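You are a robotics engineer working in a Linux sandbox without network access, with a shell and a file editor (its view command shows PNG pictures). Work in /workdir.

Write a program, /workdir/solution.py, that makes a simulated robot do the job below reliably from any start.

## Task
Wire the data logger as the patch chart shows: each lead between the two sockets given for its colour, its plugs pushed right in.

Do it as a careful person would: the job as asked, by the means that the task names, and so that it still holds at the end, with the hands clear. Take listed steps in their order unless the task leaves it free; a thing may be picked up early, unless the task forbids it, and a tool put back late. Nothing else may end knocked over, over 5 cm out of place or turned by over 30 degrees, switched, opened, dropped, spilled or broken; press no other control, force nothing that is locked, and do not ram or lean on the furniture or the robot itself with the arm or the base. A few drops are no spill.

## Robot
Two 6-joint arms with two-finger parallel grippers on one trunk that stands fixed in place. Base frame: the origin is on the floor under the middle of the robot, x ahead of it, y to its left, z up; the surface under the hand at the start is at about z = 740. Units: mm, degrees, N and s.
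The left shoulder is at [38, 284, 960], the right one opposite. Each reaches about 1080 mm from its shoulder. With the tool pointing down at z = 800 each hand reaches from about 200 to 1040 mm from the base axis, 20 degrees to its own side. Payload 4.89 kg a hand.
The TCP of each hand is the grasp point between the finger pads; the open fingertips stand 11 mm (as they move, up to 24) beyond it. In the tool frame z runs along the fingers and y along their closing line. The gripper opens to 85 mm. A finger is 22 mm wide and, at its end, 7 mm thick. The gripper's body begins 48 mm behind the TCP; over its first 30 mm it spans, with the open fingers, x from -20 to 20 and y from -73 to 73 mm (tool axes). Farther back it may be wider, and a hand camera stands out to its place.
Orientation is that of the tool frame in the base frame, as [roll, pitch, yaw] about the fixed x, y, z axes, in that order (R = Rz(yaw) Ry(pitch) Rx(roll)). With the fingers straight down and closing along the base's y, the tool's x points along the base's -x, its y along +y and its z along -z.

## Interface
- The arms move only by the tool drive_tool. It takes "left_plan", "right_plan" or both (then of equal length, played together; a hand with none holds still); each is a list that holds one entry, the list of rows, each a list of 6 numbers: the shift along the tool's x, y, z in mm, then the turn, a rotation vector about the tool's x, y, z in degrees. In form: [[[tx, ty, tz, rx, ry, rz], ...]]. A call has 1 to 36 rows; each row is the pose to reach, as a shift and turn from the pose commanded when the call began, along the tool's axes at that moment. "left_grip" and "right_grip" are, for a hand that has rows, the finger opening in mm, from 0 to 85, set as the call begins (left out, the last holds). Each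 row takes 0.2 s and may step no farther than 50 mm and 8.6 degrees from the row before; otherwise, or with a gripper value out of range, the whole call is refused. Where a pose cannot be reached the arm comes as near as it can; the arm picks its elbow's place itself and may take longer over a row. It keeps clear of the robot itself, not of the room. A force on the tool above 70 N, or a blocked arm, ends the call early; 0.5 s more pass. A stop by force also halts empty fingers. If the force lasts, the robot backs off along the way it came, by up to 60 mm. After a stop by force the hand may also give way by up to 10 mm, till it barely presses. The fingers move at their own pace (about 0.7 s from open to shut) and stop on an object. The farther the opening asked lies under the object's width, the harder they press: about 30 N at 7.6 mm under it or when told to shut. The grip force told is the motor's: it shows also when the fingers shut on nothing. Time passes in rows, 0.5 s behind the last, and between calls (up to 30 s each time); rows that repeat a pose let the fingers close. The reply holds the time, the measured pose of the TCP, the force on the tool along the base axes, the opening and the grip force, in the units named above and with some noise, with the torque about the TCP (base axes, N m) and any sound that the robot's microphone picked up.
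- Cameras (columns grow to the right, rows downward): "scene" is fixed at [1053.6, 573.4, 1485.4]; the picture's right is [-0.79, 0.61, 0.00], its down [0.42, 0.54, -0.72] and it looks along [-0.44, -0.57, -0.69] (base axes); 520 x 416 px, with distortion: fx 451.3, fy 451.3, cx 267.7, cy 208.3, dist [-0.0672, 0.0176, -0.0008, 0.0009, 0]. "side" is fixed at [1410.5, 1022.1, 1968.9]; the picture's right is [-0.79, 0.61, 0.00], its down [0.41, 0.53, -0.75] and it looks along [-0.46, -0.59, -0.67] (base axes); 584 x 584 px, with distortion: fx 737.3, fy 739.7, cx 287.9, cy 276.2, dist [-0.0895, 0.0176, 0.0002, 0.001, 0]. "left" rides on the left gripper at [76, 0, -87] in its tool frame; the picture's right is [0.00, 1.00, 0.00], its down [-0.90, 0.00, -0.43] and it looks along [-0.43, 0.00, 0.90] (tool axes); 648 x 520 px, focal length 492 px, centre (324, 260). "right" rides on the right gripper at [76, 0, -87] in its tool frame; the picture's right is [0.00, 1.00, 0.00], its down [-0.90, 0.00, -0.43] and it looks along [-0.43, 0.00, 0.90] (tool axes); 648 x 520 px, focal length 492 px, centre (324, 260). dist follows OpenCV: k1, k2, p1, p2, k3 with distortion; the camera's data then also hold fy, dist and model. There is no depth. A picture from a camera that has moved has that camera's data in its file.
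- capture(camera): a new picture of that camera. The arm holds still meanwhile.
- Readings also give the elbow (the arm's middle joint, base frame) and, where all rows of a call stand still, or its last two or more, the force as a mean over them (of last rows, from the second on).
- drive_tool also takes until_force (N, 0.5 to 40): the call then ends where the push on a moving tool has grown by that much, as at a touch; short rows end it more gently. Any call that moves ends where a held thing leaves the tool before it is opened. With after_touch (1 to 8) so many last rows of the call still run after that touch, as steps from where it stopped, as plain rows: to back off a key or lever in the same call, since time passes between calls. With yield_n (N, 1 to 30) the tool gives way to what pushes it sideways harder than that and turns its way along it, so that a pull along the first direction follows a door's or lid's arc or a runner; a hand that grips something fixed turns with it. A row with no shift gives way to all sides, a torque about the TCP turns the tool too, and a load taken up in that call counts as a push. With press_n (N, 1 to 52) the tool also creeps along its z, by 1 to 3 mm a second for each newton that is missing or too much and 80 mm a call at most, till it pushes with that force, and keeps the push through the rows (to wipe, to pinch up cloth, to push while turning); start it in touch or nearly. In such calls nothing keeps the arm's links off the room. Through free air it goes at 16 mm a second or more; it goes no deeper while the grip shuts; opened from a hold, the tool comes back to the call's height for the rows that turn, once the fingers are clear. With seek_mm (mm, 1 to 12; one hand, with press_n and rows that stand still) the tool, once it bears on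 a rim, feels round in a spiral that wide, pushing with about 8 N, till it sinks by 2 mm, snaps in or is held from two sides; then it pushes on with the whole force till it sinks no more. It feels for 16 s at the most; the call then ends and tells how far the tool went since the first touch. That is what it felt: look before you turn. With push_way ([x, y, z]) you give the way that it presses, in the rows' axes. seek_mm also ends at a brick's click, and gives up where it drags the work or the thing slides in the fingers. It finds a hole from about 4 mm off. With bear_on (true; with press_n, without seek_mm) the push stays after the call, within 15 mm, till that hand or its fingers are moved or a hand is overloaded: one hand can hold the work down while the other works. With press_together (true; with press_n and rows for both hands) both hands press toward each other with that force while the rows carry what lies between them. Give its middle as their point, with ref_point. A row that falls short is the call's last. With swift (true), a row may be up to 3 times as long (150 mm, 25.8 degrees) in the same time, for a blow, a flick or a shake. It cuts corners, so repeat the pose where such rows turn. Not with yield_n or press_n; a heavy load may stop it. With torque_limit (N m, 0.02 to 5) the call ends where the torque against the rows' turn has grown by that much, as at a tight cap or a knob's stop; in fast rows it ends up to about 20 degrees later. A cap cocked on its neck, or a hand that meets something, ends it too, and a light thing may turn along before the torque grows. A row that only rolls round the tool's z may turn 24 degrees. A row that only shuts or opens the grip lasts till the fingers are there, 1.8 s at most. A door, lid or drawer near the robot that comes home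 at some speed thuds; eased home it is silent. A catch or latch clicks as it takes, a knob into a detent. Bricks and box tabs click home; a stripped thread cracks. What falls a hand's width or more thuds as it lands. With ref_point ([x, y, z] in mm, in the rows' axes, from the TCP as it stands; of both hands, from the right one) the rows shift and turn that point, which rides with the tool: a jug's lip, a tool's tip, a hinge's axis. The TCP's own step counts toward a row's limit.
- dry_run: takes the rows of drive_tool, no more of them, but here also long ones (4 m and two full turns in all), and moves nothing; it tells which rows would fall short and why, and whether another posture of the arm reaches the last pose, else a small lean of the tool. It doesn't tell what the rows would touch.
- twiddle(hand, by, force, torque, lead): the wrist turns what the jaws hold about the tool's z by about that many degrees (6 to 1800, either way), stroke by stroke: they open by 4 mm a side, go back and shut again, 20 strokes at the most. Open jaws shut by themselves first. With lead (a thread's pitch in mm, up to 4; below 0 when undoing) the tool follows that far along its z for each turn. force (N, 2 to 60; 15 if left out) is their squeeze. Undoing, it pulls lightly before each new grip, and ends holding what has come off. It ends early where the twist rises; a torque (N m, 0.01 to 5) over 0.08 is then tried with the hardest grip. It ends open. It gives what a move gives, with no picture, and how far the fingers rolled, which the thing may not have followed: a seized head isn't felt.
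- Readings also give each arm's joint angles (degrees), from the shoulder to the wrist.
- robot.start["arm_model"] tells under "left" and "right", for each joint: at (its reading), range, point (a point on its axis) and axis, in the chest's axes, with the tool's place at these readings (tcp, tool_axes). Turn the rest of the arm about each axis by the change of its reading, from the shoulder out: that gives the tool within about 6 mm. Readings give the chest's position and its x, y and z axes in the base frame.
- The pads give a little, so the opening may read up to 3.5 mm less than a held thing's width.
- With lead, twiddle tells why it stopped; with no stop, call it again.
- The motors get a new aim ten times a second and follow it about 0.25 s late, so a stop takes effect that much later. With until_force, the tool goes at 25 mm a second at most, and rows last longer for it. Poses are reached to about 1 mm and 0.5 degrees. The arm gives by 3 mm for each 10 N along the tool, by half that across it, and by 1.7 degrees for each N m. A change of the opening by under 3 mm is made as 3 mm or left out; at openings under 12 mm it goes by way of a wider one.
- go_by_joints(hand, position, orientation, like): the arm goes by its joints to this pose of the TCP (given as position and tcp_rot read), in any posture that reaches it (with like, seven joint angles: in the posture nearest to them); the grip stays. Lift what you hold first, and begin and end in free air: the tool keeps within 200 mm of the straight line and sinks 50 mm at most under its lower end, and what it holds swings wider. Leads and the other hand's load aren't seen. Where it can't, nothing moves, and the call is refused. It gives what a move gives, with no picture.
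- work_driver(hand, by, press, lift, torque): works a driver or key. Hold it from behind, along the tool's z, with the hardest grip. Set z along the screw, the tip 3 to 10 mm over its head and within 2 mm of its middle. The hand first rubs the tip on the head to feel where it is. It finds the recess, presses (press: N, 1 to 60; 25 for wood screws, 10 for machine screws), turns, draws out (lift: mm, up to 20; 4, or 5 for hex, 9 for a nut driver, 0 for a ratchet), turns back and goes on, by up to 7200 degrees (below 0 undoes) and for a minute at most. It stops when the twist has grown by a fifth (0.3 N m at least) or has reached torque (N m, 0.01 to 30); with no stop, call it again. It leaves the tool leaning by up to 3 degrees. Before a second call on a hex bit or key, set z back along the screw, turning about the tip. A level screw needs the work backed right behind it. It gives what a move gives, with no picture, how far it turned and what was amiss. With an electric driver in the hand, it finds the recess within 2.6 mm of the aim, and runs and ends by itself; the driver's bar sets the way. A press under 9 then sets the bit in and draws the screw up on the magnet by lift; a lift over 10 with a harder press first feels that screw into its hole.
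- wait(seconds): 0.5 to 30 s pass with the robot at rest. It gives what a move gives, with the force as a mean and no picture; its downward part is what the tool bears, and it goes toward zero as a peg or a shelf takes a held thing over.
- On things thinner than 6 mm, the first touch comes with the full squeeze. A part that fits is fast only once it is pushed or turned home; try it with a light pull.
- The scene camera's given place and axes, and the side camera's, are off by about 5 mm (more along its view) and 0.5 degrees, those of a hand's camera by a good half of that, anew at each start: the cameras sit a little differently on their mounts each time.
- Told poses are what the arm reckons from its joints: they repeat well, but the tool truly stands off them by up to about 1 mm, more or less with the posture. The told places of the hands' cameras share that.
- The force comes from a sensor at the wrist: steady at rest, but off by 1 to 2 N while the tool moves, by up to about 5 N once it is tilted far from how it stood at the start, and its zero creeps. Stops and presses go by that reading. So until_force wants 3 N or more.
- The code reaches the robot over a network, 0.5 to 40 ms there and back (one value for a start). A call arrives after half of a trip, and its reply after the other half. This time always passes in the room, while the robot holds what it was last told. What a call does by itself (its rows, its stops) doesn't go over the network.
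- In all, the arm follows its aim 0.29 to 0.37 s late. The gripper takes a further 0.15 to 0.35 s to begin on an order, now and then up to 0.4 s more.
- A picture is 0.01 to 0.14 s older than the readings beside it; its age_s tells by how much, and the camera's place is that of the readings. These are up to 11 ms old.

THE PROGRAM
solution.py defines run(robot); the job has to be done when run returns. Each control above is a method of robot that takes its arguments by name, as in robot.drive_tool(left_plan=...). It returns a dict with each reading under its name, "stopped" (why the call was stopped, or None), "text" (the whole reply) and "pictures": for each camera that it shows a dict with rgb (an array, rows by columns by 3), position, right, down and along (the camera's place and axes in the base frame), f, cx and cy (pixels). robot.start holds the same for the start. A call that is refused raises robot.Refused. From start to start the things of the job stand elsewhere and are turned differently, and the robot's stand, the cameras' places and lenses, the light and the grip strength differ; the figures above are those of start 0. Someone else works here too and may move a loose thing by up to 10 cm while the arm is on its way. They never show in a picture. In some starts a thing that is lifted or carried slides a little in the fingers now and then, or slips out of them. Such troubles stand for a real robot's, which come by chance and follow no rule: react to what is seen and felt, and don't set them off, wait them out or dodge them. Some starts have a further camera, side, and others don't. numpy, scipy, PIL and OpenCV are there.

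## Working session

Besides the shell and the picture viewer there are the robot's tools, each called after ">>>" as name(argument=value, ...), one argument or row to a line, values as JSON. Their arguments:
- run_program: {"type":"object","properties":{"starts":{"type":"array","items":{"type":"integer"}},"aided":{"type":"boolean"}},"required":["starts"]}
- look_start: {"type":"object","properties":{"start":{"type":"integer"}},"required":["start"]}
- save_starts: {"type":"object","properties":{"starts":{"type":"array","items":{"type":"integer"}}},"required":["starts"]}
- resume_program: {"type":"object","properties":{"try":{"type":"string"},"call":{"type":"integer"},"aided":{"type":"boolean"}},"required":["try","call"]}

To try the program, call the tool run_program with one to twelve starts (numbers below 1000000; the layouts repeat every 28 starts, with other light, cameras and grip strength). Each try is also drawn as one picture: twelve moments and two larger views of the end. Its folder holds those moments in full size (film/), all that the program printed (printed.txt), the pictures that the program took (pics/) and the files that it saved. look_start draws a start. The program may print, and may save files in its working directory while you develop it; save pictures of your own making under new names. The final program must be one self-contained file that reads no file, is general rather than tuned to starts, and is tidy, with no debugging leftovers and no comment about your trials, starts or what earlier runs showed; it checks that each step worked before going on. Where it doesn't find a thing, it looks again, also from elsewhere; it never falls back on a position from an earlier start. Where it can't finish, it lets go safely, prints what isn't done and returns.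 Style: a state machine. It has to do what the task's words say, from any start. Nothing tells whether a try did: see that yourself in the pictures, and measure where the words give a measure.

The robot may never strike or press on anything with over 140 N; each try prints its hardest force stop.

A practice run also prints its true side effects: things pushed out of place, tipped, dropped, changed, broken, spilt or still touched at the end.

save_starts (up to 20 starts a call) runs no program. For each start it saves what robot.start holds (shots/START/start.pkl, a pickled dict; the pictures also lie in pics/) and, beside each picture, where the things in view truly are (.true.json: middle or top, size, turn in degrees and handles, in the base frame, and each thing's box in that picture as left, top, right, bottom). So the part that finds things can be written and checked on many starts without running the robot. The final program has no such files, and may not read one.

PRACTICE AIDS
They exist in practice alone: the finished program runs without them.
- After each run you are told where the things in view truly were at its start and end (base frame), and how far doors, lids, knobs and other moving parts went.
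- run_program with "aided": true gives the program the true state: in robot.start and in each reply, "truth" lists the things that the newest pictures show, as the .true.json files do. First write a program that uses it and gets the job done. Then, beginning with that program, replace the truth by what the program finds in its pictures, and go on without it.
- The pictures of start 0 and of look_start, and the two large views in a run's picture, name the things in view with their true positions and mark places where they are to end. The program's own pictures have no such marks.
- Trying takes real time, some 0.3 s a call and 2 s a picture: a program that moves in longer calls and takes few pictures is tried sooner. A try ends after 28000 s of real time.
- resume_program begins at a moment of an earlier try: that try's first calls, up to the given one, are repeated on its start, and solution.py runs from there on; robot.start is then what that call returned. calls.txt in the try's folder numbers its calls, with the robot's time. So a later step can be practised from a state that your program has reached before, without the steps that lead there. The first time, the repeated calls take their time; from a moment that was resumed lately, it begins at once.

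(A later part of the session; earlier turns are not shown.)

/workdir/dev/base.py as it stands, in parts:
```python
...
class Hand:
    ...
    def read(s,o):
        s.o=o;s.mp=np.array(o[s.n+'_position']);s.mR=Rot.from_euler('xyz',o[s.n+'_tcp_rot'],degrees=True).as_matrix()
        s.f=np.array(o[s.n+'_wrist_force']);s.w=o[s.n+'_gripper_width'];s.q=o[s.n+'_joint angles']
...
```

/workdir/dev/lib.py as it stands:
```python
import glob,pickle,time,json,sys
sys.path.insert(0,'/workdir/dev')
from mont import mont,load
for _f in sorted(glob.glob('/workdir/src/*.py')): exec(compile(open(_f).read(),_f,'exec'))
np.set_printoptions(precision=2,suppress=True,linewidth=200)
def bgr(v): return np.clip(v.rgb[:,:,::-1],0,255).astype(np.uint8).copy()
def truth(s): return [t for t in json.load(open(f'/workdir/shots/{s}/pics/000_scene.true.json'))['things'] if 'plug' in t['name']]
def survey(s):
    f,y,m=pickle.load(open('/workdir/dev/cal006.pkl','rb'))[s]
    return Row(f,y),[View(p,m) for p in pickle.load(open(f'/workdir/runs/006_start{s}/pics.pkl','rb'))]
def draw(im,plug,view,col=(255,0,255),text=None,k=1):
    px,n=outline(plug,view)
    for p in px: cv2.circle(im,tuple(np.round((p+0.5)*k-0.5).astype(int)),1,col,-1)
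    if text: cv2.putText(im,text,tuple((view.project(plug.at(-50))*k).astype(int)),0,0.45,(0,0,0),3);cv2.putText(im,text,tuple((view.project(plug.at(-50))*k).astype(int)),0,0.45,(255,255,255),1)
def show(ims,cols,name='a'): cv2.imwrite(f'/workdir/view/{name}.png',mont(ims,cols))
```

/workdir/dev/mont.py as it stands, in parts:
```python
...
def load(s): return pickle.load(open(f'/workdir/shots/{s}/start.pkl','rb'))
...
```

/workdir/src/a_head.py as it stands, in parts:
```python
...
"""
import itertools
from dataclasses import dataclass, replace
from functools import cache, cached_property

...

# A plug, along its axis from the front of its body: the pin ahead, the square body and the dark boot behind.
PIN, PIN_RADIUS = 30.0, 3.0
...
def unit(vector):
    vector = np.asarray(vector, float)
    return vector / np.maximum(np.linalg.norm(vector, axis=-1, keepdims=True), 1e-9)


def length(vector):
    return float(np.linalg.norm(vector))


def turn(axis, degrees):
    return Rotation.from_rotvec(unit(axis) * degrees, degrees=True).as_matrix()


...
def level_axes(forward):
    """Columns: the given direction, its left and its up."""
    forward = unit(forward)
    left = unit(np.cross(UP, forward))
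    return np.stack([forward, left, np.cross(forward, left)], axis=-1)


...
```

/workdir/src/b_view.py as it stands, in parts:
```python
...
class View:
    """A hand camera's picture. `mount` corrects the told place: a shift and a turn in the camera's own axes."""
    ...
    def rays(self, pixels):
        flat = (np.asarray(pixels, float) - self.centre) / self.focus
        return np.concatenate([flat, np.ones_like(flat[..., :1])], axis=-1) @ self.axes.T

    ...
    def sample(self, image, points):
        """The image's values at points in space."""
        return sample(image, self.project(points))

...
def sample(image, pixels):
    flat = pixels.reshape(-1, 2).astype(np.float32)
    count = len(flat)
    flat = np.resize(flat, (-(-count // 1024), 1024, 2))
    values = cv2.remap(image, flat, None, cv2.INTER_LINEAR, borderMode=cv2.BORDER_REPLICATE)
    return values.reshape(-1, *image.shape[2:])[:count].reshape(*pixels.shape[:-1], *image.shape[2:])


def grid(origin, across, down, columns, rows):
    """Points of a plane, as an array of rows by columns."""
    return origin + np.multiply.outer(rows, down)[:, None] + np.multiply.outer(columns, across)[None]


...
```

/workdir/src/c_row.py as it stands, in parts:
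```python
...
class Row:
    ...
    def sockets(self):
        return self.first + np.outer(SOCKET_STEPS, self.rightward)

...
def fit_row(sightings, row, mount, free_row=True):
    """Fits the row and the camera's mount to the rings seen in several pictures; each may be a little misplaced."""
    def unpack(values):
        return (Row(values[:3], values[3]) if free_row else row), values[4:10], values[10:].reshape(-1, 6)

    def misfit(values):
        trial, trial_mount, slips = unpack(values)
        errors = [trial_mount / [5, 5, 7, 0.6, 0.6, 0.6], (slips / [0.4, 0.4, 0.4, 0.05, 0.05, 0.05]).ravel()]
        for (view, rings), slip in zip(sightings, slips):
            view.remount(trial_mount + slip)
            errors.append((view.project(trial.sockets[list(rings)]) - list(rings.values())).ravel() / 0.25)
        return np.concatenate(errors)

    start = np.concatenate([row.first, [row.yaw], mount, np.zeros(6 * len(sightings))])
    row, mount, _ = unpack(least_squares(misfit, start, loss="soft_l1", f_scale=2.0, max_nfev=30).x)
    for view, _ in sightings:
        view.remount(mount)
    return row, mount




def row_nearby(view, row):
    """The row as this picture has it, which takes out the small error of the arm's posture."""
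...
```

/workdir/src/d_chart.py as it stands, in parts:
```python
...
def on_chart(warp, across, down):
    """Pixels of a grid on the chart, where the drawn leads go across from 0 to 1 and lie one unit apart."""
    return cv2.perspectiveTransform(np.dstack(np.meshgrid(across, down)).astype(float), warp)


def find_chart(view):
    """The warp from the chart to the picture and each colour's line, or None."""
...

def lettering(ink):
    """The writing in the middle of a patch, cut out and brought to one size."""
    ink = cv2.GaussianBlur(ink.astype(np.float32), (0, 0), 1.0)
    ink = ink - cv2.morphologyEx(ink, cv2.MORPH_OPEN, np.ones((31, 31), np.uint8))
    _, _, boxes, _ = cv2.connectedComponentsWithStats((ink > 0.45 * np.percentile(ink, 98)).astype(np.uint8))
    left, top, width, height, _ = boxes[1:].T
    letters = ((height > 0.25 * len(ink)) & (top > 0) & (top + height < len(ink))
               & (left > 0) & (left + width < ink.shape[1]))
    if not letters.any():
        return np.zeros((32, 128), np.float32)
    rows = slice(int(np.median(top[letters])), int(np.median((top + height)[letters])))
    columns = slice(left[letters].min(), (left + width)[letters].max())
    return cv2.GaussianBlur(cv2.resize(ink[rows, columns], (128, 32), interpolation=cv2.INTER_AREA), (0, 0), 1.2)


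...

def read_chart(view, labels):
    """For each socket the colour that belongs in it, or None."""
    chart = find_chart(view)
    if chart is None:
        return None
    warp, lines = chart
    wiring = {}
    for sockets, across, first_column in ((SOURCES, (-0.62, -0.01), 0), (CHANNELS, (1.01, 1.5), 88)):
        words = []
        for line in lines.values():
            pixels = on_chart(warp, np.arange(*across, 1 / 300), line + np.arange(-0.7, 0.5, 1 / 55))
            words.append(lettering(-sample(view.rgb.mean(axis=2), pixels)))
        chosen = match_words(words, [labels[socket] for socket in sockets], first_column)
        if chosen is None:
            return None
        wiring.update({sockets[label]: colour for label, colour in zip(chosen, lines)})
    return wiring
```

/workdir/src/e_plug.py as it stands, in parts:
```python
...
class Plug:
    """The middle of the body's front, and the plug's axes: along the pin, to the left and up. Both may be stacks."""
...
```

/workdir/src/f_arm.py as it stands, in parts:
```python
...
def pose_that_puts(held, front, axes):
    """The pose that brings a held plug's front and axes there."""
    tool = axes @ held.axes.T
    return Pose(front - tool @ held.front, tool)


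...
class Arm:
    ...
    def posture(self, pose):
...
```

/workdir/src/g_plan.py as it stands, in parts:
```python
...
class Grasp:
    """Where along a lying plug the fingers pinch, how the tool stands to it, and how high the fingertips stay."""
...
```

View /workdir/start0/pics/000_side.png

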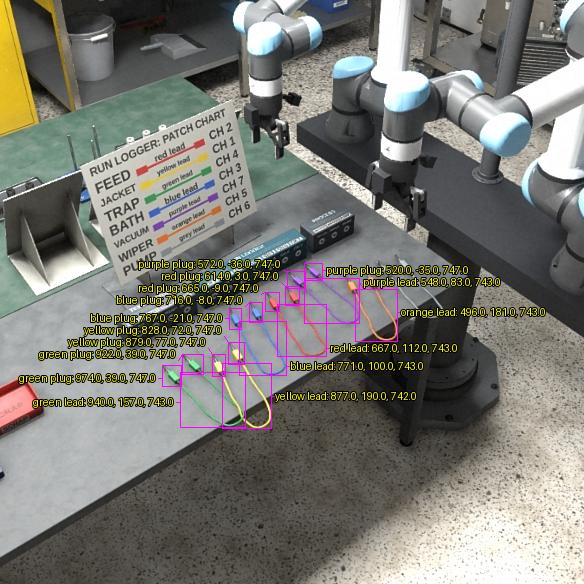

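```bash
cd /workdir && cat dev/ex4.py dev/ex2.py dev/mont.py && ls runs/* | head -80 && cat runs/007_start0/printed.txt | head -60
```

```text
np.set_printoptions(suppress=True)
def plugs(L,col):
    return [(t['centre'],t['yaw'],t['tilt']) for t in L.truth if t['name']==col+' plug']
def run(robot):
    L=Hand(robot,'left');pics=[];A=30
    T=[t for t in robot.start['truth'] if t['name']=='red plug']
    def pick(c,yaw,A,dyaw=0,roll=0,grip=28):
        ax=np.array([-np.sin(np.radians(yaw)),np.cos(np.radians(yaw)),0]);R=tool(rotm([0,0,1],dyaw)@ax,A,roll)
        front=np.array(c)+5*ax
        corner=front-ax*23
        p=corner-R@[-11,0,23.5]
        low=min((R@[-11,s*(grip/2+7),23.5])[2] for s in (-1,1))
        p[2]=741.2-low
        L.go(p+[0,0,60],R,grip=grip);L.go(p,step=15);pics.append(L.cap())
        L.go(p,grip=0,hold=5);pics.append(L.cap())
        loc=R.T@(front-L.mp)
        L.go(p+[0,0,50],step=20);pics.append(L.cap())
        return loc
    loc=pick([665,-9,747],166,A);print(plugs(L,'red'))
    ax=np.array([0,-1,0]);R=tool(ax,A);sock=np.array([734,-89,772.]);home=sock-R@loc
    L.go(home-ax*45+[0,0,25],R,step=25)
    for off in [(0,0),(2,0),(2.7,0),(3.5,0),(0,2),(0,2.7),(0,3.5),(0,-2),(0,-2.7),(0,-3.5),(-2.7,0)]:
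        o=np.array([off[0],0,off[1]]);L.go(home-ax*35+o,R,step=15,hold=2)
        print('OFF',off);L.go(home-ax*18+o,step=3,until_force=10);print('   depth',(L.mp-home)@ax+30)
        L.go(L.mp-ax*(6+max(0,(L.mp-home)@ax+30)),step=5)
    o=np.array([3,0,3]);L.go(home-ax*32+o,R,step=15,hold=2)
    print('SEEK')
    r=robot.drive_tool(left_plan=[[[0]*6]*2],press_n=15,seek_mm=6,push_way=list(R.T@ax));print(r['text']);L.read(r);L.p=L.mp.copy();L.R=L.mR.copy()
    print('   depth',(L.mp-home)@ax+30);pics.append(L.cap());print(plugs(L,'red'))
    L.go(L.mp-ax*(10+max(0,(L.mp-home)@ax+30)),step=5);pics.append(L.cap());print(plugs(L,'red'))
    print('TILT')
    R2=rotm([1,0,0],6)@R;tip=loc+R.T@ax*30;p0=sock-R2@tip
    L.go(p0-ax*5,R2,step=10);L.go(p0+ax*42,step=3,until_force=30);print('   depth',(L.mp-p0)@ax);pics.append(L.cap());print(plugs(L,'red'))
    for k in range(4):
        L.go(L.p+ax*(11 if k==0 else 3),step=3,hold=2);print('   depth',(L.mp-p0)@ax)
    pics.append(L.cap());print(plugs(L,'red'))
    L.go(L.mp);L.go(L.p,grip=28,hold=4);L.go(L.p+[0,10,50],step=20);pics.append(L.cap());print(plugs(L,'red'))
    print('ROLLED')
    loc=pick([974,39,747],-178,30,0,22,26);print(plugs(L,'green'))
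    L.go(L.p-[0,0,50],step=20);L.go(L.p,grip=26,hold=4);L.go(L.p+[0,0,50]);pics.append(L.cap());print(plugs(L,'green'))
    print('YAWED')
    loc=pick([879,77,747],165,40,30,0,34);print(plugs(L,'yellow'))
    pickle.dump(pics,open('pics.pkl','wb'))
def tool(axis,pitch,roll=0):
    axis=unit(axis); up=unit(np.array([0,0,1.])-axis*axis[2]); up=rotm(axis,roll)@up
    a=np.radians(pitch)
    return frame(axis*np.sin(a)-up*np.cos(a),axis*np.cos(a)+up*np.sin(a))
def plugs(L,col):
    T=L.truth
    if isinstance(T,dict):T=T['things']
    return [t for t in T if t['name']==col+' plug']
def run(robot):
    t0=time.time()
    L=Hand(robot,'left')
    print(str(robot.start['truth'])[:600])
    pics=[]
    A=40
    L.go([520,100,900],tool([0,-1,0],A),grip=14)
    pics.append(L.cap());print([t['name'] for t in (L.truth['things'] if isinstance(L.truth,dict) else L.truth)])
    L.go([560,70,775])
    o=L.go([560,70,755],step=3,until_force=4)
    L.go([560,70,790],grip=28)
    L.go([560,70,775]);L.go([560,70,755],step=3,until_force=4)
    L.go([560,70,800])
    for c,yaw,sock in [([665,-9,747],166,[732.7,-87,770.5]),([767,-21,747],165,[850.7,-87,770.5])]:
        ax=np.array([-np.sin(np.radians(yaw)),np.cos(np.radians(yaw)),0]);R=tool(ax,A)
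        front=np.array(c)+5*ax
        corner=front-ax*20;corner[2]=741.5
        p=corner-R@[-11,0,23.5]
        L.go(p+[0,0,50],R,grip=28);pics.append(L.cap())
        L.go(p,step=15);pics.append(L.cap())
        L.go(p,grip=0,hold=5);pics.append(L.cap())
        loc=R.T@(front-p)
        L.go(p+[0,0,50],step=20);pics.append(L.cap());print(plugs(L,'red'),plugs(L,'blue'))
        ax=np.array([0,-1,0]);R=tool(ax,A);home=np.array(sock)-R@loc
        L.go(home-ax*45+[0,0,25],R,step=25)
        L.go(home-ax*35,R,step=15,hold=3);pics.append(L.cap());print(plugs(L,'red'),plugs(L,'blue'))
        for d in [32,30,28,26,24,22,20,16,12,8,6,4,3,2,1,0,-1,-2,-3,-4,-5]:
            o=L.go(home-ax*d,hold=2)
            if 'sound' in o['text'] or 'click' in o['text']:print(o['text'])
            if np.linalg.norm(L.f)>40:break
        pics.append(L.cap());print(plugs(L,'red'),plugs(L,'blue'))
        L.go(L.mp)
        L.go(L.p,grip=28,hold=4)
        L.go(L.p+[0,10,50],step=20);pics.append(L.cap());print(plugs(L,'red'),plugs(L,'blue'))
    L.go([750,100,950],tool([0,-1,0],45),grip=85);pics.append(L.cap())
    print('real',time.time()-t0)
    pickle.dump(pics,open('pics.pkl','wb'))
import pickle,cv2,numpy as np,sys,os
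def load(s): return pickle.load(open(f'/workdir/shots/{s}/start.pkl','rb'))
def mont(ims,cols):
    h=max(i.shape[0] for i in ims);w=max(i.shape[1] for i in ims)
    rows=(len(ims)+cols-1)//cols
    out=np.zeros((rows*h,cols*w,3),np.uint8)
    for k,i in enumerate(ims):
        if i.ndim==2: i=np.dstack([i]*3)
        out[k//cols*h:k//cols*h+i.shape[0],k%cols*w:k%cols*w+i.shape[1]]=i
    return out
if __name__=='__main__':
    S=[s for s in range(28) if s!=13]
    for g in range(0,27,9):
        ims=[]
        for s in S[g:g+9]:
            d=load(s); im=d['pictures']['scene']['rgb'][:,:,::-1].copy()
            cv2.putText(im,str(s),(5,400),0,1,(0,0,255),2); ims.append(im)
            print(s,list(d['pictures']),d['left_position'],d['right_position'],d['pictures']['scene']['position'],d['pictures']['scene']['rgb'].shape,d['pictures']['left']['rgb'].shape,d['pictures']['left']['f'], d['chest position'])
        cv2.imwrite(f'/workdir/view/m{g//9}.png',mont(ims,3))
runs/003_start0:
calls.txt
film
film.png
pics
printed.txt
solution.py

runs/004_start0:
calls.txt
film
film.png
pics
pics.pkl
printed.txt
solution.py

runs/005_start0:
calls.txt
film
film.png
pics
pics.pkl
printed.txt
solution.py

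runs/006_start1:
calls.txt
film
film.png
pics
pics.pkl
printed.txt
solution.py

runs/006_start17:
calls.txt
film
film.png
pics
pics.pkl
printed.txt
solution.py

runs/006_start20:
calls.txt
film
film.png
pics
pics.pkl
printed.txt
solution.py

runs/006_start22:
calls.txt
film
film.png
pics
pics.pkl
printed.txt
solution.py

runs/006_start26:
calls.txt
film
film.png
pics
pics.pkl
printed.txt
solution.py

runs/006_start4:
calls.txt
film
film.png
pics
pics.pkl
printed.txt
solution.py

left t 3.1 cmd [669.9  10.6 827.1] at [669.3  11.2 826.9] err 0.8 rot 0.4 f [-0.2  0.2  1. ] w 27.9 0.1  {}
left t 4.8 cmd [669.9  10.6 767.1] at [669.7  11.  766.8] err 0.5 rot 0.2 f [0.  1.1 0.9] w 27.9 0.0  {}
left t 7.2 cmd [669.9  10.6 767.1] at [669.7  11.1 766.8] err 0.6 rot 0.3 f [0.3 1.2 0.6] w 14.1 30.0  {'left_mean force': [0.05, 1.18, 0.91], 'right_mean force': [0.32, -0.24, 0.15]}
left t 8.7 cmd [669.9  10.6 817.1] at [669.7  11.2 817.2] err 0.6 rot 0.3 f [-0.4  0.5  0.8] w 14.1 29.7  {}
[([664.0, -9.0, 797.0], 166.0, 90), ([614.0, 3.0, 747.0], 166.0, 90)]
left t 10.2 cmd [733.7 -18.4 816.8] at [733.2 -18.3 816.7] err 0.5 rot 0.2 f [-0.4  1.   1. ] w 14.1 29.9  {}
left t 11.7 cmd [733.7 -28.4 791.8] at [733.3 -28.3 791.5] err 0.5 rot 0.2 f [-0.7  0.3  1.2] w 14.1 30.0  {'left_mean force': [-0.44, 0.32, 1.05], 'right_mean force': [0.3, -0.27, 0.14]}
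OFF (0, 0)
left t 13.8 cmd [733.7 -45.4 791.8] at [734.2 -43.3 791.9] err 2.1 rot 0.3 f [0.8 5.7 0.9] w 14.1 29.6  {}
   depth 9.939977007465984
left t 15.5 cmd [734.2 -27.4 791.9] at [733.7 -27.5 791.3] err 0.8 rot 0.2 f [-0.5  0.2  1.1] w 14.1 29.6  {}
left t 16.8 cmd [735.7 -28.4 791.8] at [735.4 -28.8 791.3] err 0.7 rot 0.2 f [-0.7  0.5  0.8] w 14.1 29.2  {'left_mean force': [-0.56, 0.53, 1.05], 'right_mean force': [0.26, -0.28, 0.14]}
OFF (2, 0)
left t 18.9 cmd [735.7 -45.4 791.8] at [734.9 -43.5 791.6] err 2.0 rot 0.4 f [-2.1  6.9  2. ] w 14.1 29.5  {}
   depth 10.139977007465987
left t 20.6 cmd [734.9 -27.4 791.6] at [734.5 -26.9 791.4] err 0.6 rot 0.2 f [0.4 0.3 0.2] w 14.1 29.9  {}
left t 21.9 cmd [736.4 -28.4 791.8] at [736.4 -28.2 791.3] err 0.5 rot 0.2 f [0.1 0.5 0.4] w 14.1 29.2  {'left_mean force': [-0.08, 0.45, 0.54], 'right_mean force': [0.23, -0.27, 0.13]}
OFF (2.7, 0)
left t 23.4 cmd [736.4 -45.4 791.8] at [736.1 -34.2 791.5] err 11.2 rot 0.5 f [0.2 0.1 1.4] w 14.1 29.7 stopped in row 5 (left hand): the force on the tool changed by as much {'stopped in row 5 (left hand)': "the force on the tool changed by as much as was asked; the commanded pose now lies on the row's line, as far along as the tool got"}
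   depth 0.8399770074659898
left t 24.7 cmd [736.1 -27.4 791.5] at [735.8 -28.  791.3] err 0.7 rot 0.6 f [-0.3  0.2  1.6] w 14.1 30.2  {}
left t 26.0 cmd [737.2 -28.4 791.8] at [736.5 -28.7 791.3] err 0.9 rot 0.7 f [0.1 0.1 1. ] w 14.1 29.7  {'left_mean force': [0.04, 0.37, 1.05], 'right_mean force': [0.19, -0.34, 0.22]}
OFF (3.5, 0)
left t 27.5 cmd [737.2 -45.4 791.8] at [737.3 -32.5 792.1] err 12.9 rot 0.7 f [-0.3  1.4  1. ] w 14.1 29.9 stopped in row 5 (left hand): the force on the tool changed by as much {'stopped in row 5 (left hand)': "the force on the tool changed by as much as was asked; the commanded pose now lies on the row's line, as far along as the tool got"}
   depth -0.860022992534013
left t 28.8 cmd [737.3 -26.5 792.1] at [737.4 -26.2 791.9] err 0.4 rot 0.5 f [-0.8  0.7  1.2] w 14.1 29.8  {}
left t 30.1 cmd [733.7 -28.4 793.8] at [733.7 -28.2 793.4] err 0.4 rot 0.6 f [-0.1  0.4  0.4] w 14.1 30.6  {'left_mean force': [-0.1, 0.52, 0.49], 'right_mean force': [0.01, -0.15, 0.25]}
OFF (0, 2)
left t 31.7 cmd [733.7 -45.4 793.8] at [733.8 -34.9 792.9] err 10.5 rot 0.5 f [ 0.2  0.  -0.1] w 14.1 30.1 stopped in row 5 (left hand): the force on the tool changed by as much {'stopped in row 5 (left hand)': "the force on the tool changed by as much as was asked; the commanded pose now lies on the row's line, as far along as the tool got"}
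   depth 1.5399770074659855
left t 33.0 cmd [733.8 -27.4 792.9] at [733.5 -27.2 793.2] err 0.5 rot 0.9 f [-0.5  0.2  0.4] w 14.1 29.9  {}
left t 34.3 cmd [733.7 -28.4 794.5] at [734.1 -27.9 795. ] err 0.8 rot 0.7 f [ 0.  -0.1  0.9] w 14.1 29.7  {'left_mean force': [0.15, 0.08, 0.98], 'right_mean force': [-0.01, -0.14, 0.25]}
OFF (0, 2.7)
left t 35.9 cmd [733.7 -45.4 794.5] at [733.5 -33.9 793.9] err 11.5 rot 0.4 f [0.3 0.5 0.4] w 14.1 30.0 stopped in row 6 (left hand): the force on the tool changed by as much {'stopped in row 6 (left hand)': "the force on the tool changed by as much as was asked; the commanded pose now lies on the row's line, as far along as the tool got"}
   depth 0.5399770074659855
left t 37.2 cmd [733.5 -27.4 793.9] at [733.3 -27.8 795.1] err 1.3 rot 0.6 f [-0.3  0.7  0.5] w 14.1 29.8  {}
left t 38.5 cmd [733.7 -28.4 795.3] at [734.2 -28.3 796.1] err 0.9 rot 0.8 f [-1.3  0.1  0.7] w 14.1 30.0  {'left_mean force': [-0.99, 0.15, 0.82], 'right_mean force': [-0.25, -0.16, 0.22]}
OFF (0, 3.5)
left t 40.0 cmd [733.7 -45.4 795.3] at [733.7 -33.6 794.9] err 11.8 rot 0.4 f [ 0.7  1.7 -1.3] w 14.1 29.6 stopped in row 5 (left hand): the force on the tool changed by as much {'stopped in row 5 (left hand)': "the force on the tool changed by as much as was asked; the commanded pose now lies on the row's line, as far along as the tool got"}
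   depth 0.23997700746598838
left t 41.4 cmd [733.7 -27.4 794.9] at [733.5 -27.5 796.5] err 1.6 rot 0.7 f [-0.2 -0.1  0.8] w 14.1 29.6  {}
left t 42.6 cmd [733.7 -28.4 789.8] at [733.8 -29.  791.4] err 1.7 rot 0.6 f [-0.7  0.6  1.4] w 14.1 30.3  {'left_mean force': [-0.53, 0.33, 1.11], 'right_mean force': [-0.18, -0.19, 0.39]}
OFF (0, -2)
left t 44.7 cmd [733.7 -45.4 789.8] at [734.  -43.6 792.5] err 3.2 rot 0.5 f [0.6 7.4 3.8] w 14.1 29.9  {}
   depth 10.239977007465988
left t 46.4 cmd [734.  -27.4 792.5] at [734.  -27.9 793.5] err 1.1 rot 0.6 f [-0.8  0.4  0.9] w 14.1 29.5  {}
left t 47.7 cmd [733.7 -28.4 789.1] at [733.5 -28.7 790.5] err 1.5 rot 0.6 f [0.  0.8 1.4] w 14.1 29.7  {'left_mean force': [-0.01, 0.45, 1.37], 'right_mean force': [-0.2, -0.23, 0.37]}
OFF (0, -2.7)
left t 49.8 cmd [733.7 -45.4 789.1] at [734.4 -43.8 792.1] err 3.5 rot 0.6 f [-0.6  7.1  3.1] w 14.1 30.2  {}
   depth 10.439977007465984
left t 51.5 cmd [734.4 -27.4 792.1] at [734.8 -27.6 793.2] err 1.2 rot 0.6 f [-0.8  0.4  1. ] w 14.1 30.2  {}
left t 52.8 cmd [733.7 -28.4 788.3] at [734.1 -28.2 790.1] err 1.9 rot 0.6 f [0.3 0.8 1.3] w 14.1 29.9  {'left_mean force': [0.01, 0.59, 1.32], 'right_mean force': [-0.22, 0.01, 0.29]}
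OFF (0, -3.5)
left t 54.4 cmd [733.7 -45.4 788.3] at [734.4 -34.2 790.8] err 11.5 rot 0.6 f [0.1 0.9 1. ] w 14.1 30.4 stopped in row 5 (left hand): the force on the tool changed by as much {'stopped in row 5 (left hand)': "the force on the tool changed by as much as was asked; the commanded pose now lies on the row's line, as far along as the tool got"}
   depth 0.8399770074659898
left t 55.7 cmd [734.4 -27.4 790.8] at [733.6 -27.4 789.4] err 1.6 rot 0.0 f [0.3 0.8 0.8] w 14.1 29.9  {}
left t 57.0 cmd [731.  -28.4 791.8] at [730.4 -28.4 791.1] err 0.9 rot 0.3 f [0.7 0.7 1. ] w 14.1 30.4  {'left_mean force': [0.63, 0.95, 0.97], 'right_mean force': [-0.46, 0.24, 0.38]}
OFF (-2.7, 0)
left t 58.5 cmd [731.  -45.4 791.8] at [730.9 -32.9 791.2] err 12.5 rot 0.6 f [0.4 1.8 1.6] w 14.1 30.1 stopped in row 5 (left hand): the force on the tool changed by as much {'stopped in row 5 (left hand)': "the force on the tool changed by as much as was asked; the commanded pose now lies on the row's line, as far along as the tool got"}
   depth -0.46002299253401446
```

```bash
cd /workdir && cat dev/base.py && sed -n 60,140p runs/007_start0/printed.txt && cat > dev/t.py <<'E'
exec(open('/workdir/dev/lib.py').read())
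P=pickle.load(open('/workdir/runs/007_start0/pics.pkl','rb'))
print(len(P))
show([bgr(View(P[i])) for i in (0,1,2,3,4,5)],3)
E
python dev/t.py
```

```text
import numpy as np, cv2, pickle, time
from scipy.spatial.transform import Rotation as Rot

def unit(v):
    v=np.asarray(v,float); return v/np.linalg.norm(v)
def rotm(axis,deg): return Rot.from_rotvec(unit(axis)*np.radians(deg)).as_matrix()
def frame(z,x):
    z=unit(z); x=np.asarray(x,float); x=unit(x-z*(x@z)); return np.column_stack([x,np.cross(z,x),z])
class Hand:
    def __init__(s,robot,name):
        s.r=robot;s.n=name;s.read(robot.start);s.p=s.mp.copy();s.R=s.mR.copy()
    def read(s,o):
        s.o=o;s.mp=np.array(o[s.n+'_position']);s.mR=Rot.from_euler('xyz',o[s.n+'_tcp_rot'],degrees=True).as_matrix()
        s.f=np.array(o[s.n+'_wrist_force']);s.w=o[s.n+'_gripper_width'];s.q=o[s.n+'_joint angles']
    def go(s,p,R=None,grip=None,step=45,turn=8,hold=1,**kw):
        p=np.asarray(p,float);R=s.R if R is None else R
        while True:
            d=s.R.T@(p-s.p);rv=Rot.from_matrix(s.R.T@R).as_rotvec(degrees=True)
            n=int(max(1,np.ceil(np.linalg.norm(d)/step),np.ceil(np.linalg.norm(rv)/turn)))
            m=min(n,36-hold)
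            rows=[list(np.r_[d,rv]*(i+1)/n) for i in range(m)]; rows+=[rows[-1]]*hold
            a={s.n+'_plan':[rows]}
            if grip is not None:a[s.n+'_grip']=grip
            o=s.r.drive_tool(**a,**kw);s.read(o)
            s.p=s.p+s.R@(d*m/n);s.R=s.R@Rot.from_rotvec(rv*m/n,degrees=True).as_matrix()
            err=np.linalg.norm(s.mp-s.p)
            print(s.n,'t',o['time'],'cmd',s.p.round(1),'at',s.mp,'err %.1f'%err,'rot %.1f'%np.degrees(Rot.from_matrix(s.R.T@s.mR).magnitude()),'f',s.f,'w',s.w,o[s.n+'_gripper_force'],(o['stopped'] or '')[:70],{k:v for k,v in o.items() if k not in s.r.start and 'allow' not in k})
            if o['stopped'] or err>25:
                pass
                s.p=s.mp.copy();s.R=s.mR.copy();return o
            if m==n:return o
    def cap(s):
        o=s.r.capture(camera=s.n);s.truth=o.get('truth');return o['pictures'][s.n]
def tool(axis,pitch,roll=0):
    axis=unit(axis); up=unit(np.array([0,0,1.])-axis*axis[2]); up=rotm(axis,roll)@up
    a=np.radians(pitch)
    return frame(axis*np.sin(a)-up*np.cos(a),axis*np.cos(a)+up*np.sin(a))
   depth -0.46002299253401446
left t 59.8 cmd [730.9 -26.9 791.2] at [730.  -26.7 790.7] err 1.0 rot 0.8 f [ 0.2 -0.3  0.6] w 14.1 30.2  {}
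left t 61.1 cmd [736.7 -31.4 794.8] at [736.1 -31.  794. ] err 1.1 rot 0.4 f [-0.4  0.   0.5] w 14.1 30.1  {'left_mean force': [-0.17, -0.01, 0.55], 'right_mean force': [-0.43, 0.2, 0.42]}
SEEK
time: 64.3
left_position: [735.3, -47.8, 793.4]
left_tcp_rot: [179.1, -28.2, -90.7]
left_wrist_force: [-0.7, 2.8, 2.0]
left_mean force: [-1.63, 5.53, 0.25]
left_moment: [-0.03, 0.0, 0.06]
left_gripper_width: 14.1
left_gripper_force: 30.6
left_joint angles: [17.4, 52.3, 0.0, 73.1, 133.2, 62.8, 108.4]
left_elbow: [379.1, 313.0, 1220.0]
right_position: [514.4, -223.4, 1014.8]
right_tcp_rot: [-180.0, 0.0, -180.0]
right_wrist_force: [-0.4, 0.2, 0.9]
right_mean force: [-0.42, 0.21, 0.43]
right_moment: [-0.03, -0.05, 0.01]
right_gripper_width: 85.1
right_gripper_force: 0.1
right_joint angles: [7.7, 0.8, 0.0, 108.3, 109.2, 90.0, 7.7]
right_elbow: [65.1, -412.0, 1384.8]
left joints allow a turn about the tool's z of: [280.0, -60.0]
the left tool went since the first touch: [0.2, -12.9, 0.4]
chest position: [-0.0, -0.0, 960.0]
chest axes: [[1.0, -0.0002, 0.0], [0.0002, 1.0, -0.0001], [0.0, 0.0001, 1.0]]
stopped in row 2 (left hand): it sank and bears again, or is held from two sides; the commanded pose is now the measured one
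   depth 14.439977007465984
[([734.0, -68.0, 773.0], 179.0, 88), ([612.0, 2.0, 747.0], 149.0, 90)]
left t 66.3 cmd [735.3 -23.4 793.4] at [735.6 -23.8 793.7] err 0.6 rot 0.1 f [-0.2 -0.1  1.2] w 14.1 29.6  {}
[([735.0, -44.0, 773.0], 179.0, 87), ([612.0, 2.0, 747.0], 148.0, 90)]
TILT
left t 67.4 cmd [733.7 -30.7 797.5] at [734.2 -31.1 797.8] err 0.7 rot 0.4 f [0.3 1.  0.1] w 14.1 29.2  {}
left t 69.8 cmd [733.7 -77.7 797.5] at [734.1 -42.5 797.2] err 35.2 rot 0.5 f [0.5 2.8 0. ] w 14.1 29.5 stopped in row 10 (left hand): the force on the tool changed by as muc {'stopped in row 10 (left hand)': "the force on the tool changed by as much as was asked; the commanded pose now lies on the row's line, as far along as the tool got"}
   depth 6.76551181901268
[([734.0, -61.0, 775.0], -180.0, 84), ([612.0, 2.0, 747.0], 148.0, 90)]
left t 71.8 cmd [734.1 -53.5 797.2] at [734.2 -42.7 797.2] err 10.8 rot 0.3 f [-6.2 32.   2.5] w 14.1 30.3  {'left_mean force': [-6.15, 31.46, 2.52], 'right_mean force': [-0.13, -0.04, 0.64]}
   depth 6.965511819012683
left t 73.2 cmd [734.1 -56.5 797.2] at [734.2 -43.  797.4] err 13.5 rot 0.8 f [-5.9 37.2  2.8] w 14.1 29.8  {'left_mean force': [-6.01, 36.83, 2.84], 'right_mean force': [-0.13, -0.04, 0.63]}
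   depth 7.26551181901268
left t 74.7 cmd [734.1 -59.5 797.2] at [734.2 -44.6 797.2] err 14.9 rot 1.4 f [-8.4 41.   3.1] w 14.1 30.0  {'left_mean force': [-8.48, 41.12, 3.12], 'right_mean force': [-0.13, -0.09, 0.63]}
   depth 8.865511819012681
left t 76.2 cmd [734.1 -62.5 797.2] at [734.6 -51.9 796.4] err 10.6 rot 0.9 f [-3.9 30.2  1.8] w 14.1 29.2  {'left_mean force': [-4.26, 31.39, 1.53], 'right_mean force': [-0.19, 0.0, 0.76]}
   depth 16.16551181901268
[([734.0, -62.0, 774.0], 180.0, 85), ([612.0, 2.0, 747.0], 148.0, 90)]
left t 77.4 cmd [734.6 -51.9 796.4] at [734.4 -52.1 795.8] err 0.7 rot 0.5 f [ 1.2  2.4 -0.7] w 14.1 29.8  {}
left t 79.5 cmd [734.6 -51.9 796.4] at [734.5 -52.  796.7] err 0.3 rot 0.5 f [0.4 0.6 1.1] w 27.9 0.1  {'left_mean force': [0.38, 0.87, 0.99], 'right_mean force': [-0.19, 0.15, 0.85]}
left t 81.0 cmd [734.6 -41.9 846.4] at [734.3 -41.8 846.7] err 0.4 rot 0.5 f [0.6 0.  0.5] w 27.9 0.0  {}
[([734.0, -62.0, 771.0], -180.0, 92), ([612.0, 2.0, 747.0], 148.0, 90)]
ROLLED
left t 83.1 cmd [963.6  58.9 832.7] at [963.1  58.1 832.1] err 1.1 rot 0.7 f [ 0.3 -0.1  2.2] w 24.9 0.1  {}
left t 84.8 cmd [963.6  58.9 772.7] at [963.7  57.9 772.1] err 1.1 rot 0.7 f [0.4 0.4 2.2] w 24.9 0.2  {}
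left t 87.1 cmd [963.6  58.9 772.7] at [963.7  57.9 772.2] err 1.1 rot 0.7 f [0.3 0.1 2.3] w 15.6 29.6  {'left_mean force': [0.33, 0.13, 2.49], 'right_mean force': [-0.49, 0.27, 0.52]}
left t 88.6 cmd [963.6  58.9 822.7] at [963.5  57.7 822.2] err 1.3 rot 0.7 f [-0.3 -0.2  1.1] w 15.6 30.1  {}
[([973.0, 39.0, 797.0], -178.0, 90), ([922.0, 39.0, 747.0], -176.0, 90)]
left t 90.1 cmd [963.6  58.9 772.7] at [963.8  57.8 772.2] err 1.2 rot 0.7 f [ 0.4 -0.9  2.2] w 15.6 30.0  {}
left t 92.2 cmd [963.6  58.9 772.7] at [963.8  57.8 772.2] err 1.2 rot 0.7 f [ 0.2 -0.5  2.2] w 26.0 0.1  {'left_mean force': [0.1, -0.68, 2.02], 'right_mean force': [-0.48, 0.3, 0.52]}
left t 93.5 cmd [963.6  58.9 822.7] at [963.6  57.8 822.2] err 1.2 rot 0.7 f [0.2 0.4 2.1] w 26.0 0.1  {}
[([973.0, 38.0, 747.0], -178.0, 90), ([922.0, 39.0, 747.0], -176.0, 90)]
YAWED
left t 95.2 cmd [881.9 100.8 826.3] at [881.7 100.3 825.8] err 0.8 rot 0.8 f [-0.7  0.6  1.7] w 34.0 0.0  {}
left t 97.2 cmd [881.9 100.8 766.3] at [881.9  99.6 765.5] err 1.5 rot 0.8 f [-0.3  0.2  2.2] w 34.0 0.0  {}
left t 99.5 cmd [881.9 100.8 766.3] at [882.1  99.8 766. ] err 1.1 rot 0.9 f [0.1 0.6 4.8] w 14.1 29.7  {'left_mean force': [-0.09, 0.62, 3.89], 'right_mean force': [-0.44, 0.41, 0.66]}
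left t 101.0 cmd [881.9 100.8 816.3] at [882.   99.8 815.1] err 1.6 rot 0.6 f [-0.3  0.5  1.1] w 14.1 29.9  {}
[([888.0, 73.0, 796.0], -165.0, 89), ([828.0, 72.0, 747.0], 170.0, 90)]
15
```

View /workdir/view/a.png

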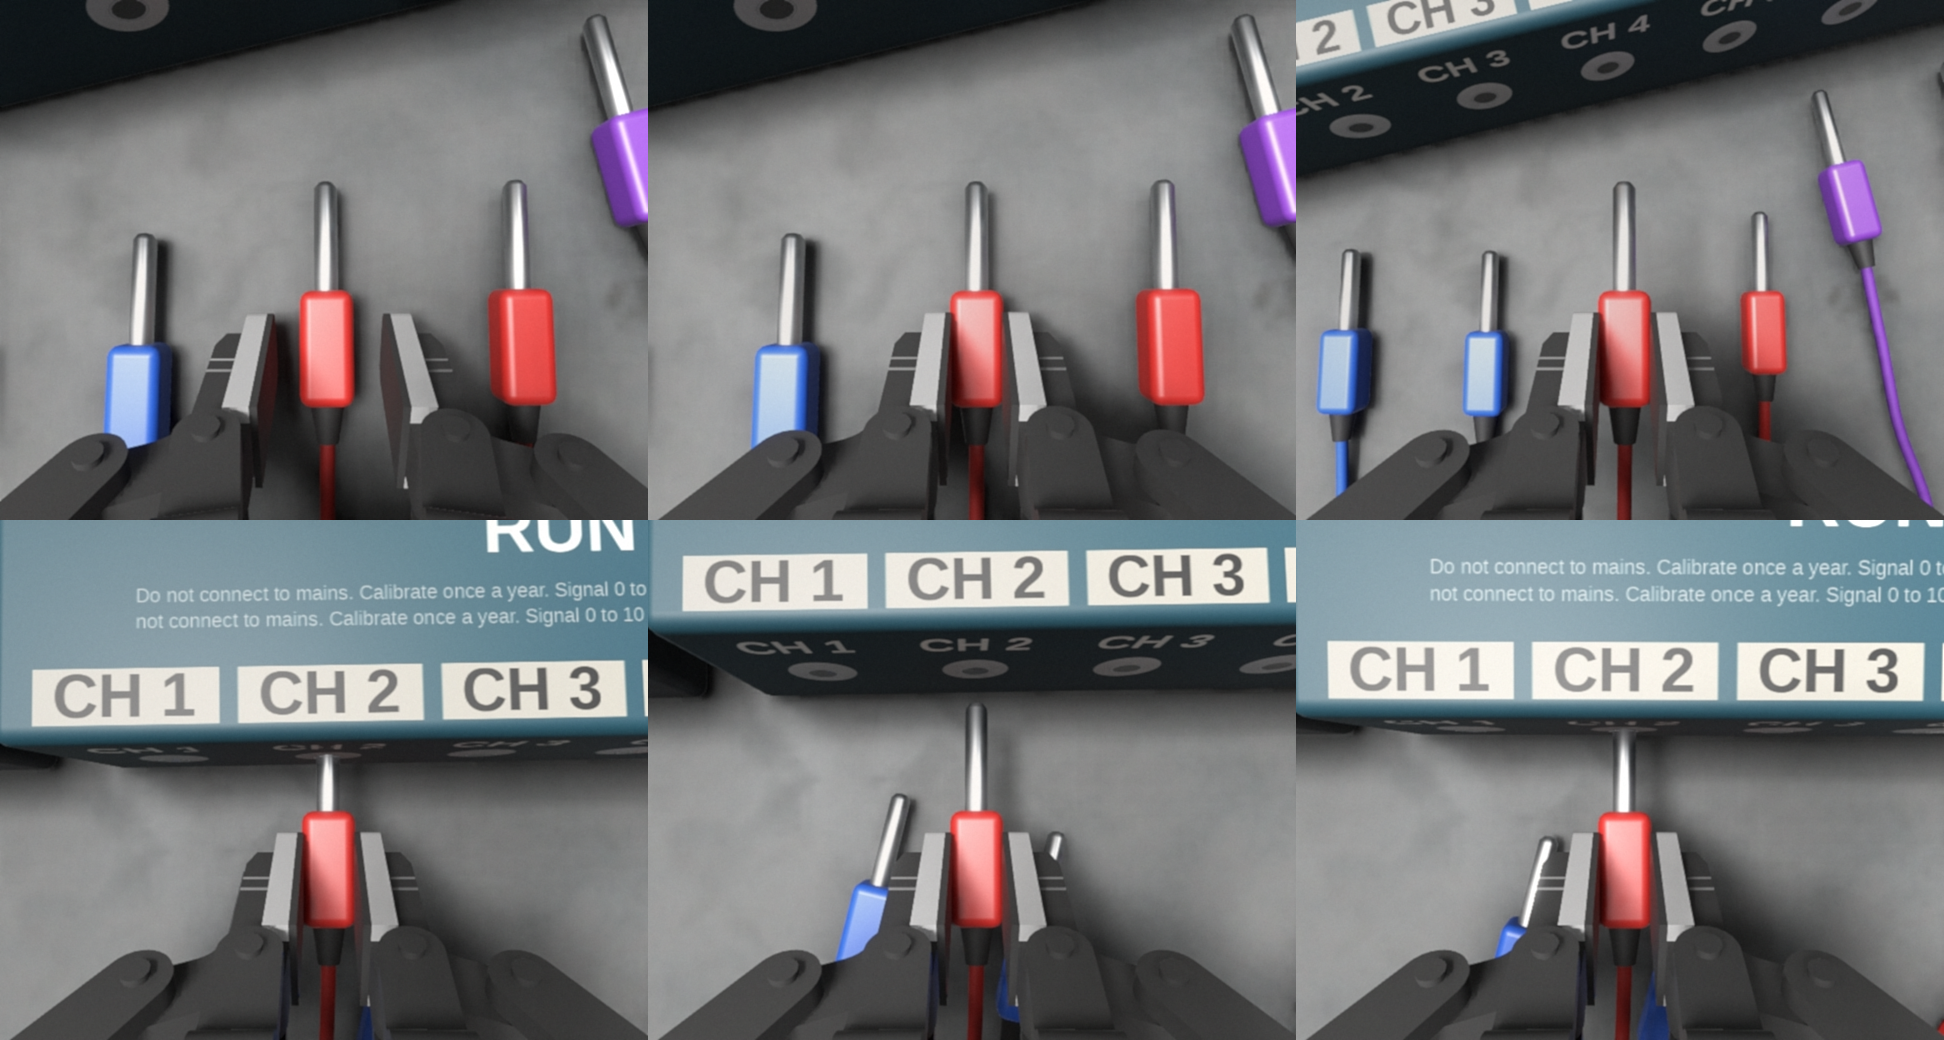

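```bash
cd /workdir && cat > dev/t.py <<'E'
exec(open('/workdir/dev/lib.py').read())
ims=[]
for s in (2,3,5,6,9,10):
    pics,f,y,m=pickle.load(open(f'/workdir/runs/008_start{s}/pics.pkl','rb'))
    V=[View(p,m) for p in pics]
    W=[find_chart(v) for v in V[:2]]
    if any(w is None for w in W): print(s,[w is None for w in W]);continue
    def tri(a,d):
        A=np.zeros((3,3));b=np.zeros(3)
        for v,w in zip(V,W):
            r=unit(v.rays(on_chart(w[0],[a],[d])[0,0]));M=np.eye(3)-np.outer(r,r);A+=M;b+=M@v.position
        return np.linalg.solve(A,b)
    P=np.array([tri(a,d) for a in (0,1) for d in (0,6)])
    print(s,P.ravel(),length(P[0]-P[2]),length(P[1]-P[3]),length(P[0]-P[1])/6,length(P[2]-P[3])/6)
    v=V[1];w=W[1][0]
    px=on_chart(w,np.linspace(-1,2,601),np.linspace(-3,9,481))
    im=sample(v.rgb,px)[:,:,::-1].astype(np.uint8).copy();ims.append(im)
show(ims[:2],2)
E
python dev/t.py
```

```text
2 [True, False]
3 [True, False]
5 [True, False]
6 [ 654.17 -232.66 1038.39  657.27 -165.12  840.01  461.31 -218.25 1039.79  466.15 -157.09  838.62] 193.40575363922773 191.29178665060823 34.93082664356495 35.05329920976791
9 [True, False]
10 [True, False]
```

View /workdir/view/a.png

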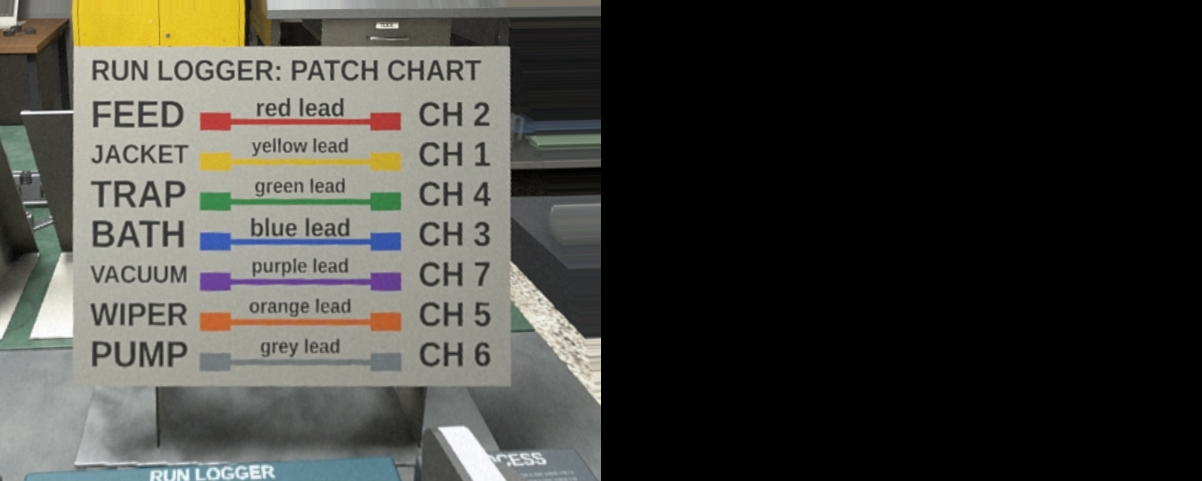

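```bash
cd /workdir && python - <<'E'
import re
p='src/a_head.py';s=open(p).read()
s=s.replace('''# A plug, along its axis''','''# The chart: a drawn lead's length, the step from one to the next, and in these units the card with its stand.
CHART_UNITS = np.array([194.0, 35.0, 0.0])
CHART_CORNERS = np.array([(-0.64, -1.85, 0.0), (1.55, 8.7, 0.0)])

# A plug, along its axis''')
s=s.replace("import itertools\n","import itertools\nfrom collections import Counter\n")
open(p,'w').write(s)
p='src/d_chart.py';s=open(p).read()
s=s.replace('''def lettering(ink):''','''class Card:
    """Where the chart stands."""

    def __init__(self, view, warp):
        across, down = np.linspace(0, 1, 3), np.linspace(0, 6, 3)
        pixels = (on_chart(warp, across, down).reshape(-1, 2) - view.centre) / view.focus
        flat = grid(np.zeros(3), *np.diag(CHART_UNITS)[:2], across, down).reshape(-1, 3)
        _, swing, shift = cv2.solvePnP(flat, pixels, np.eye(3), None)
        self.origin, self.axes = view.position + view.axes @ shift.ravel(), view.axes @ cv2.Rodrigues(swing)[0]

    def distance(self, points):
        local = (points - self.origin) @ self.axes
        return np.linalg.norm(local - np.clip(local, *CHART_CORNERS * CHART_UNITS), axis=-1)


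def lettering(ink):''')
s=s.replace('''def read_chart(view, labels):
    """For each socket the colour that belongs in it, or None."""
    chart = find_chart(view)
    if chart is None:
        return None
    warp, lines = chart
''','''def read_chart(view, warp, lines, labels):
    """For each socket the colour that belongs in it, or None."""
''')
open(p,'w').write(s)
p='src/c_row.py';s=open(p).read()
s=s.replace("    return row, mount\n\n\n\n\n","    return row, mount\n\n\n")
s="\n\n"+s.lstrip("\n")
open(p,'w').write(s)
E
cat dev/t_plan.py; cat > dev/t.py <<'E'
exec(open('/workdir/dev/lib.py').read())
class Rb: pass
for s in (4,7,20,26,8,1,17,22):
    row,V=survey(s)
    rb=Rb();rb.start=load(s);L,R=Arm(rb,'left'),Arm(rb,'right')
    for k,v in enumerate(V):
        w=find_chart(v)
        if w is None: continue
        c=Card(v,w[0]);C=c.origin+ (np.array([(a,b,0) for a in (-.64,1.55) for b in (-1.85,6.65)])*CHART_UNITS)@c.axes.T
        print(s,k,C.round(0).ravel())
    def cl(arm,pose):
        j=arm.posture(pose).joints;pts=np.concatenate([np.linspace(j[i],j[i+1],12) for i in range(4)])
        return round(c.distance(pts).min()),round(float(arm.posture(pose).spare))
    if row.first[0]>1000 and row.first[1]<-150:
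        pl=Plug(np.array([800,0,747.]),level_axes([0,-1,0]))
        for sock in (0,1,2):
          for pitch in (8,20,30):
            held=Grasp(-21,pitch).held(pl)
            print(sock,pitch,[cl(R,pose_that_puts(held,row.sockets[sock],level_axes(row.inward)@turn([1,0,0],r))) for r in (16,24,32,40,48)])
E
python dev/t.py
```

```text
from lib import *
class Rb: start=load(0)
arms=[Arm(Rb,'left'),Arm(Rb,'right')]
for fx,fy in ((978,-88),(978,-38),(978,12),(1028,-38),(1028,-88),(1028,-188)):
    row=Row(np.array([fx,fy,772.]),-90);W=Workplace(row);p=Plug(np.array([700,0,747.]),level_axes([0,-1,0]))
    for a in arms:
        line=f'{fx},{fy} {a.name:5s}'
        for k in range(4):
            line+=' |'
            for pitch in (8,20,30,40):
                out=[]
                for seated in ({},{k+1:0},{k+2:0}):
                    W.seated=seated;h=Grasp(-21,pitch).held(p);ax=W.seat(a,h,k)
                    out.append('-' if ax is None else '%d'%np.degrees(np.arctan2(ax[2,1],ax[2,2])))
                line+=' '+'/'.join(out)
        print(line)
row,V=survey(4);W=Workplace(row)
for v in V[2:4]:
    P=find_plugs(v,row)
    for p in P:
        t=time.time();C=Clutter(v,p,[q for q in P if q is not p]);r=choose_grasp(W,arms,C,5,[])
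        print(p.colour,p.front,C.crossings,r and (r[0].name,r[1],r[2]),'%.2f'%(time.time()-t),end=' ')
        if r and not r[2]:
            q=choose_rest(W,r[0],r[3],C,r[1].held(p),p.front);print(q and q.front,end='')
        print()
4 1 [ 851. -382. 1107.  848. -307.  819.  428. -419. 1102.  424. -344.  814.]
0 8 [(29, -20), (42, 9), (53, 33), (56, 52), (50, 64)]
0 20 [(48, -38), (48, -11), (63, 12), (70, 30), (72, 40)]
0 30 [(60, -56), (61, -30), (61, -9), (70, 6), (74, 16)]
1 8 [(52, 20), (62, 49), (64, 74), (59, 92), (53, 104)]
1 20 [(57, 1), (75, 29), (82, 52), (86, 69), (87, 79)]
1 30 [(64, -17), (76, 9), (87, 30), (92, 45), (93, 54)]
2 8 [(69, 61), (72, 89), (67, 113), (62, 132), (56, 143)]
2 20 [(82, 41), (91, 68), (96, 91), (99, 108), (99, 118)]
2 30 [(88, 22), (99, 47), (105, 68), (108, 84), (108, 93)]
7 1 [ 996. -379. 1103.  986. -303.  816.  574. -433. 1103.  565. -357.  816.]
0 8 [(66, -20), (77, 9), (77, 33), (72, 52), (66, 64)]
0 20 [(91, -38), (91, -11), (105, 12), (109, 30), (110, 40)]
0 30 [(108, -56), (108, -30), (108, -9), (117, 7), (121, 16)]
1 8 [(87, 21), (85, 49), (81, 74), (76, 92), (71, 104)]
1 20 [(101, 1), (117, 29), (122, 52), (120, 69), (114, 79)]
1 30 [(113, -17), (126, 9), (136, 30), (138, 45), (138, 54)]
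2 8 [(92, 61), (89, 89), (86, 114), (81, 132), (75, 143)]
2 20 [(125, 41), (130, 68), (129, 91), (124, 108), (119, 118)]
2 30 [(139, 22), (146, 47), (150, 68), (151, 84), (150, 93)]
20 1 [ 973. -410. 1101.  969. -329.  815.  549. -426. 1103.  544. -346.  817.]
0 8 [(54, -21), (65, 8), (75, 33), (77, 51), (75, 63)]
0 20 [(78, -39), (78, -12), (91, 11), (97, 29), (98, 39)]
0 30 [(94, -57), (94, -31), (94, -10), (102, 6), (106, 15)]
1 8 [(76, 20), (85, 49), (88, 73), (83, 91), (76, 103)]
1 20 [(86, 0), (105, 28), (111, 51), (112, 68), (111, 78)]
1 30 [(99, -18), (112, 8), (122, 29), (126, 44), (126, 53)]
2 8 [(92, 60), (95, 89), (91, 113), (84, 131), (77, 142)]
2 20 [(114, 40), (119, 67), (123, 90), (122, 107), (121, 117)]
2 30 [(124, 21), (134, 46), (138, 68), (139, 83), (139, 92)]
26 1 [ 822. -243. 1107.  819. -166.  819.  399. -279. 1101.  396. -202.  814.]
8 0 [ 945. -192. 1104.  941. -111.  818.  521. -217. 1103.  517. -136.  816.]
8 1 [ 945. -191. 1104.  941. -114.  816.  520. -212. 1104.  517. -135.  817.]
1 1 [ 889. -261. 1106.  887. -184.  818.  465. -293. 1101.  463. -216.  813.]
17 1 [ 837. -262. 1105.  829. -163.  825.  415. -316. 1097.  408. -217.  817.]
22 1 [ 928. -293. 1103.  928. -213.  817.  503. -292. 1103.  503. -212.  817.]
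```

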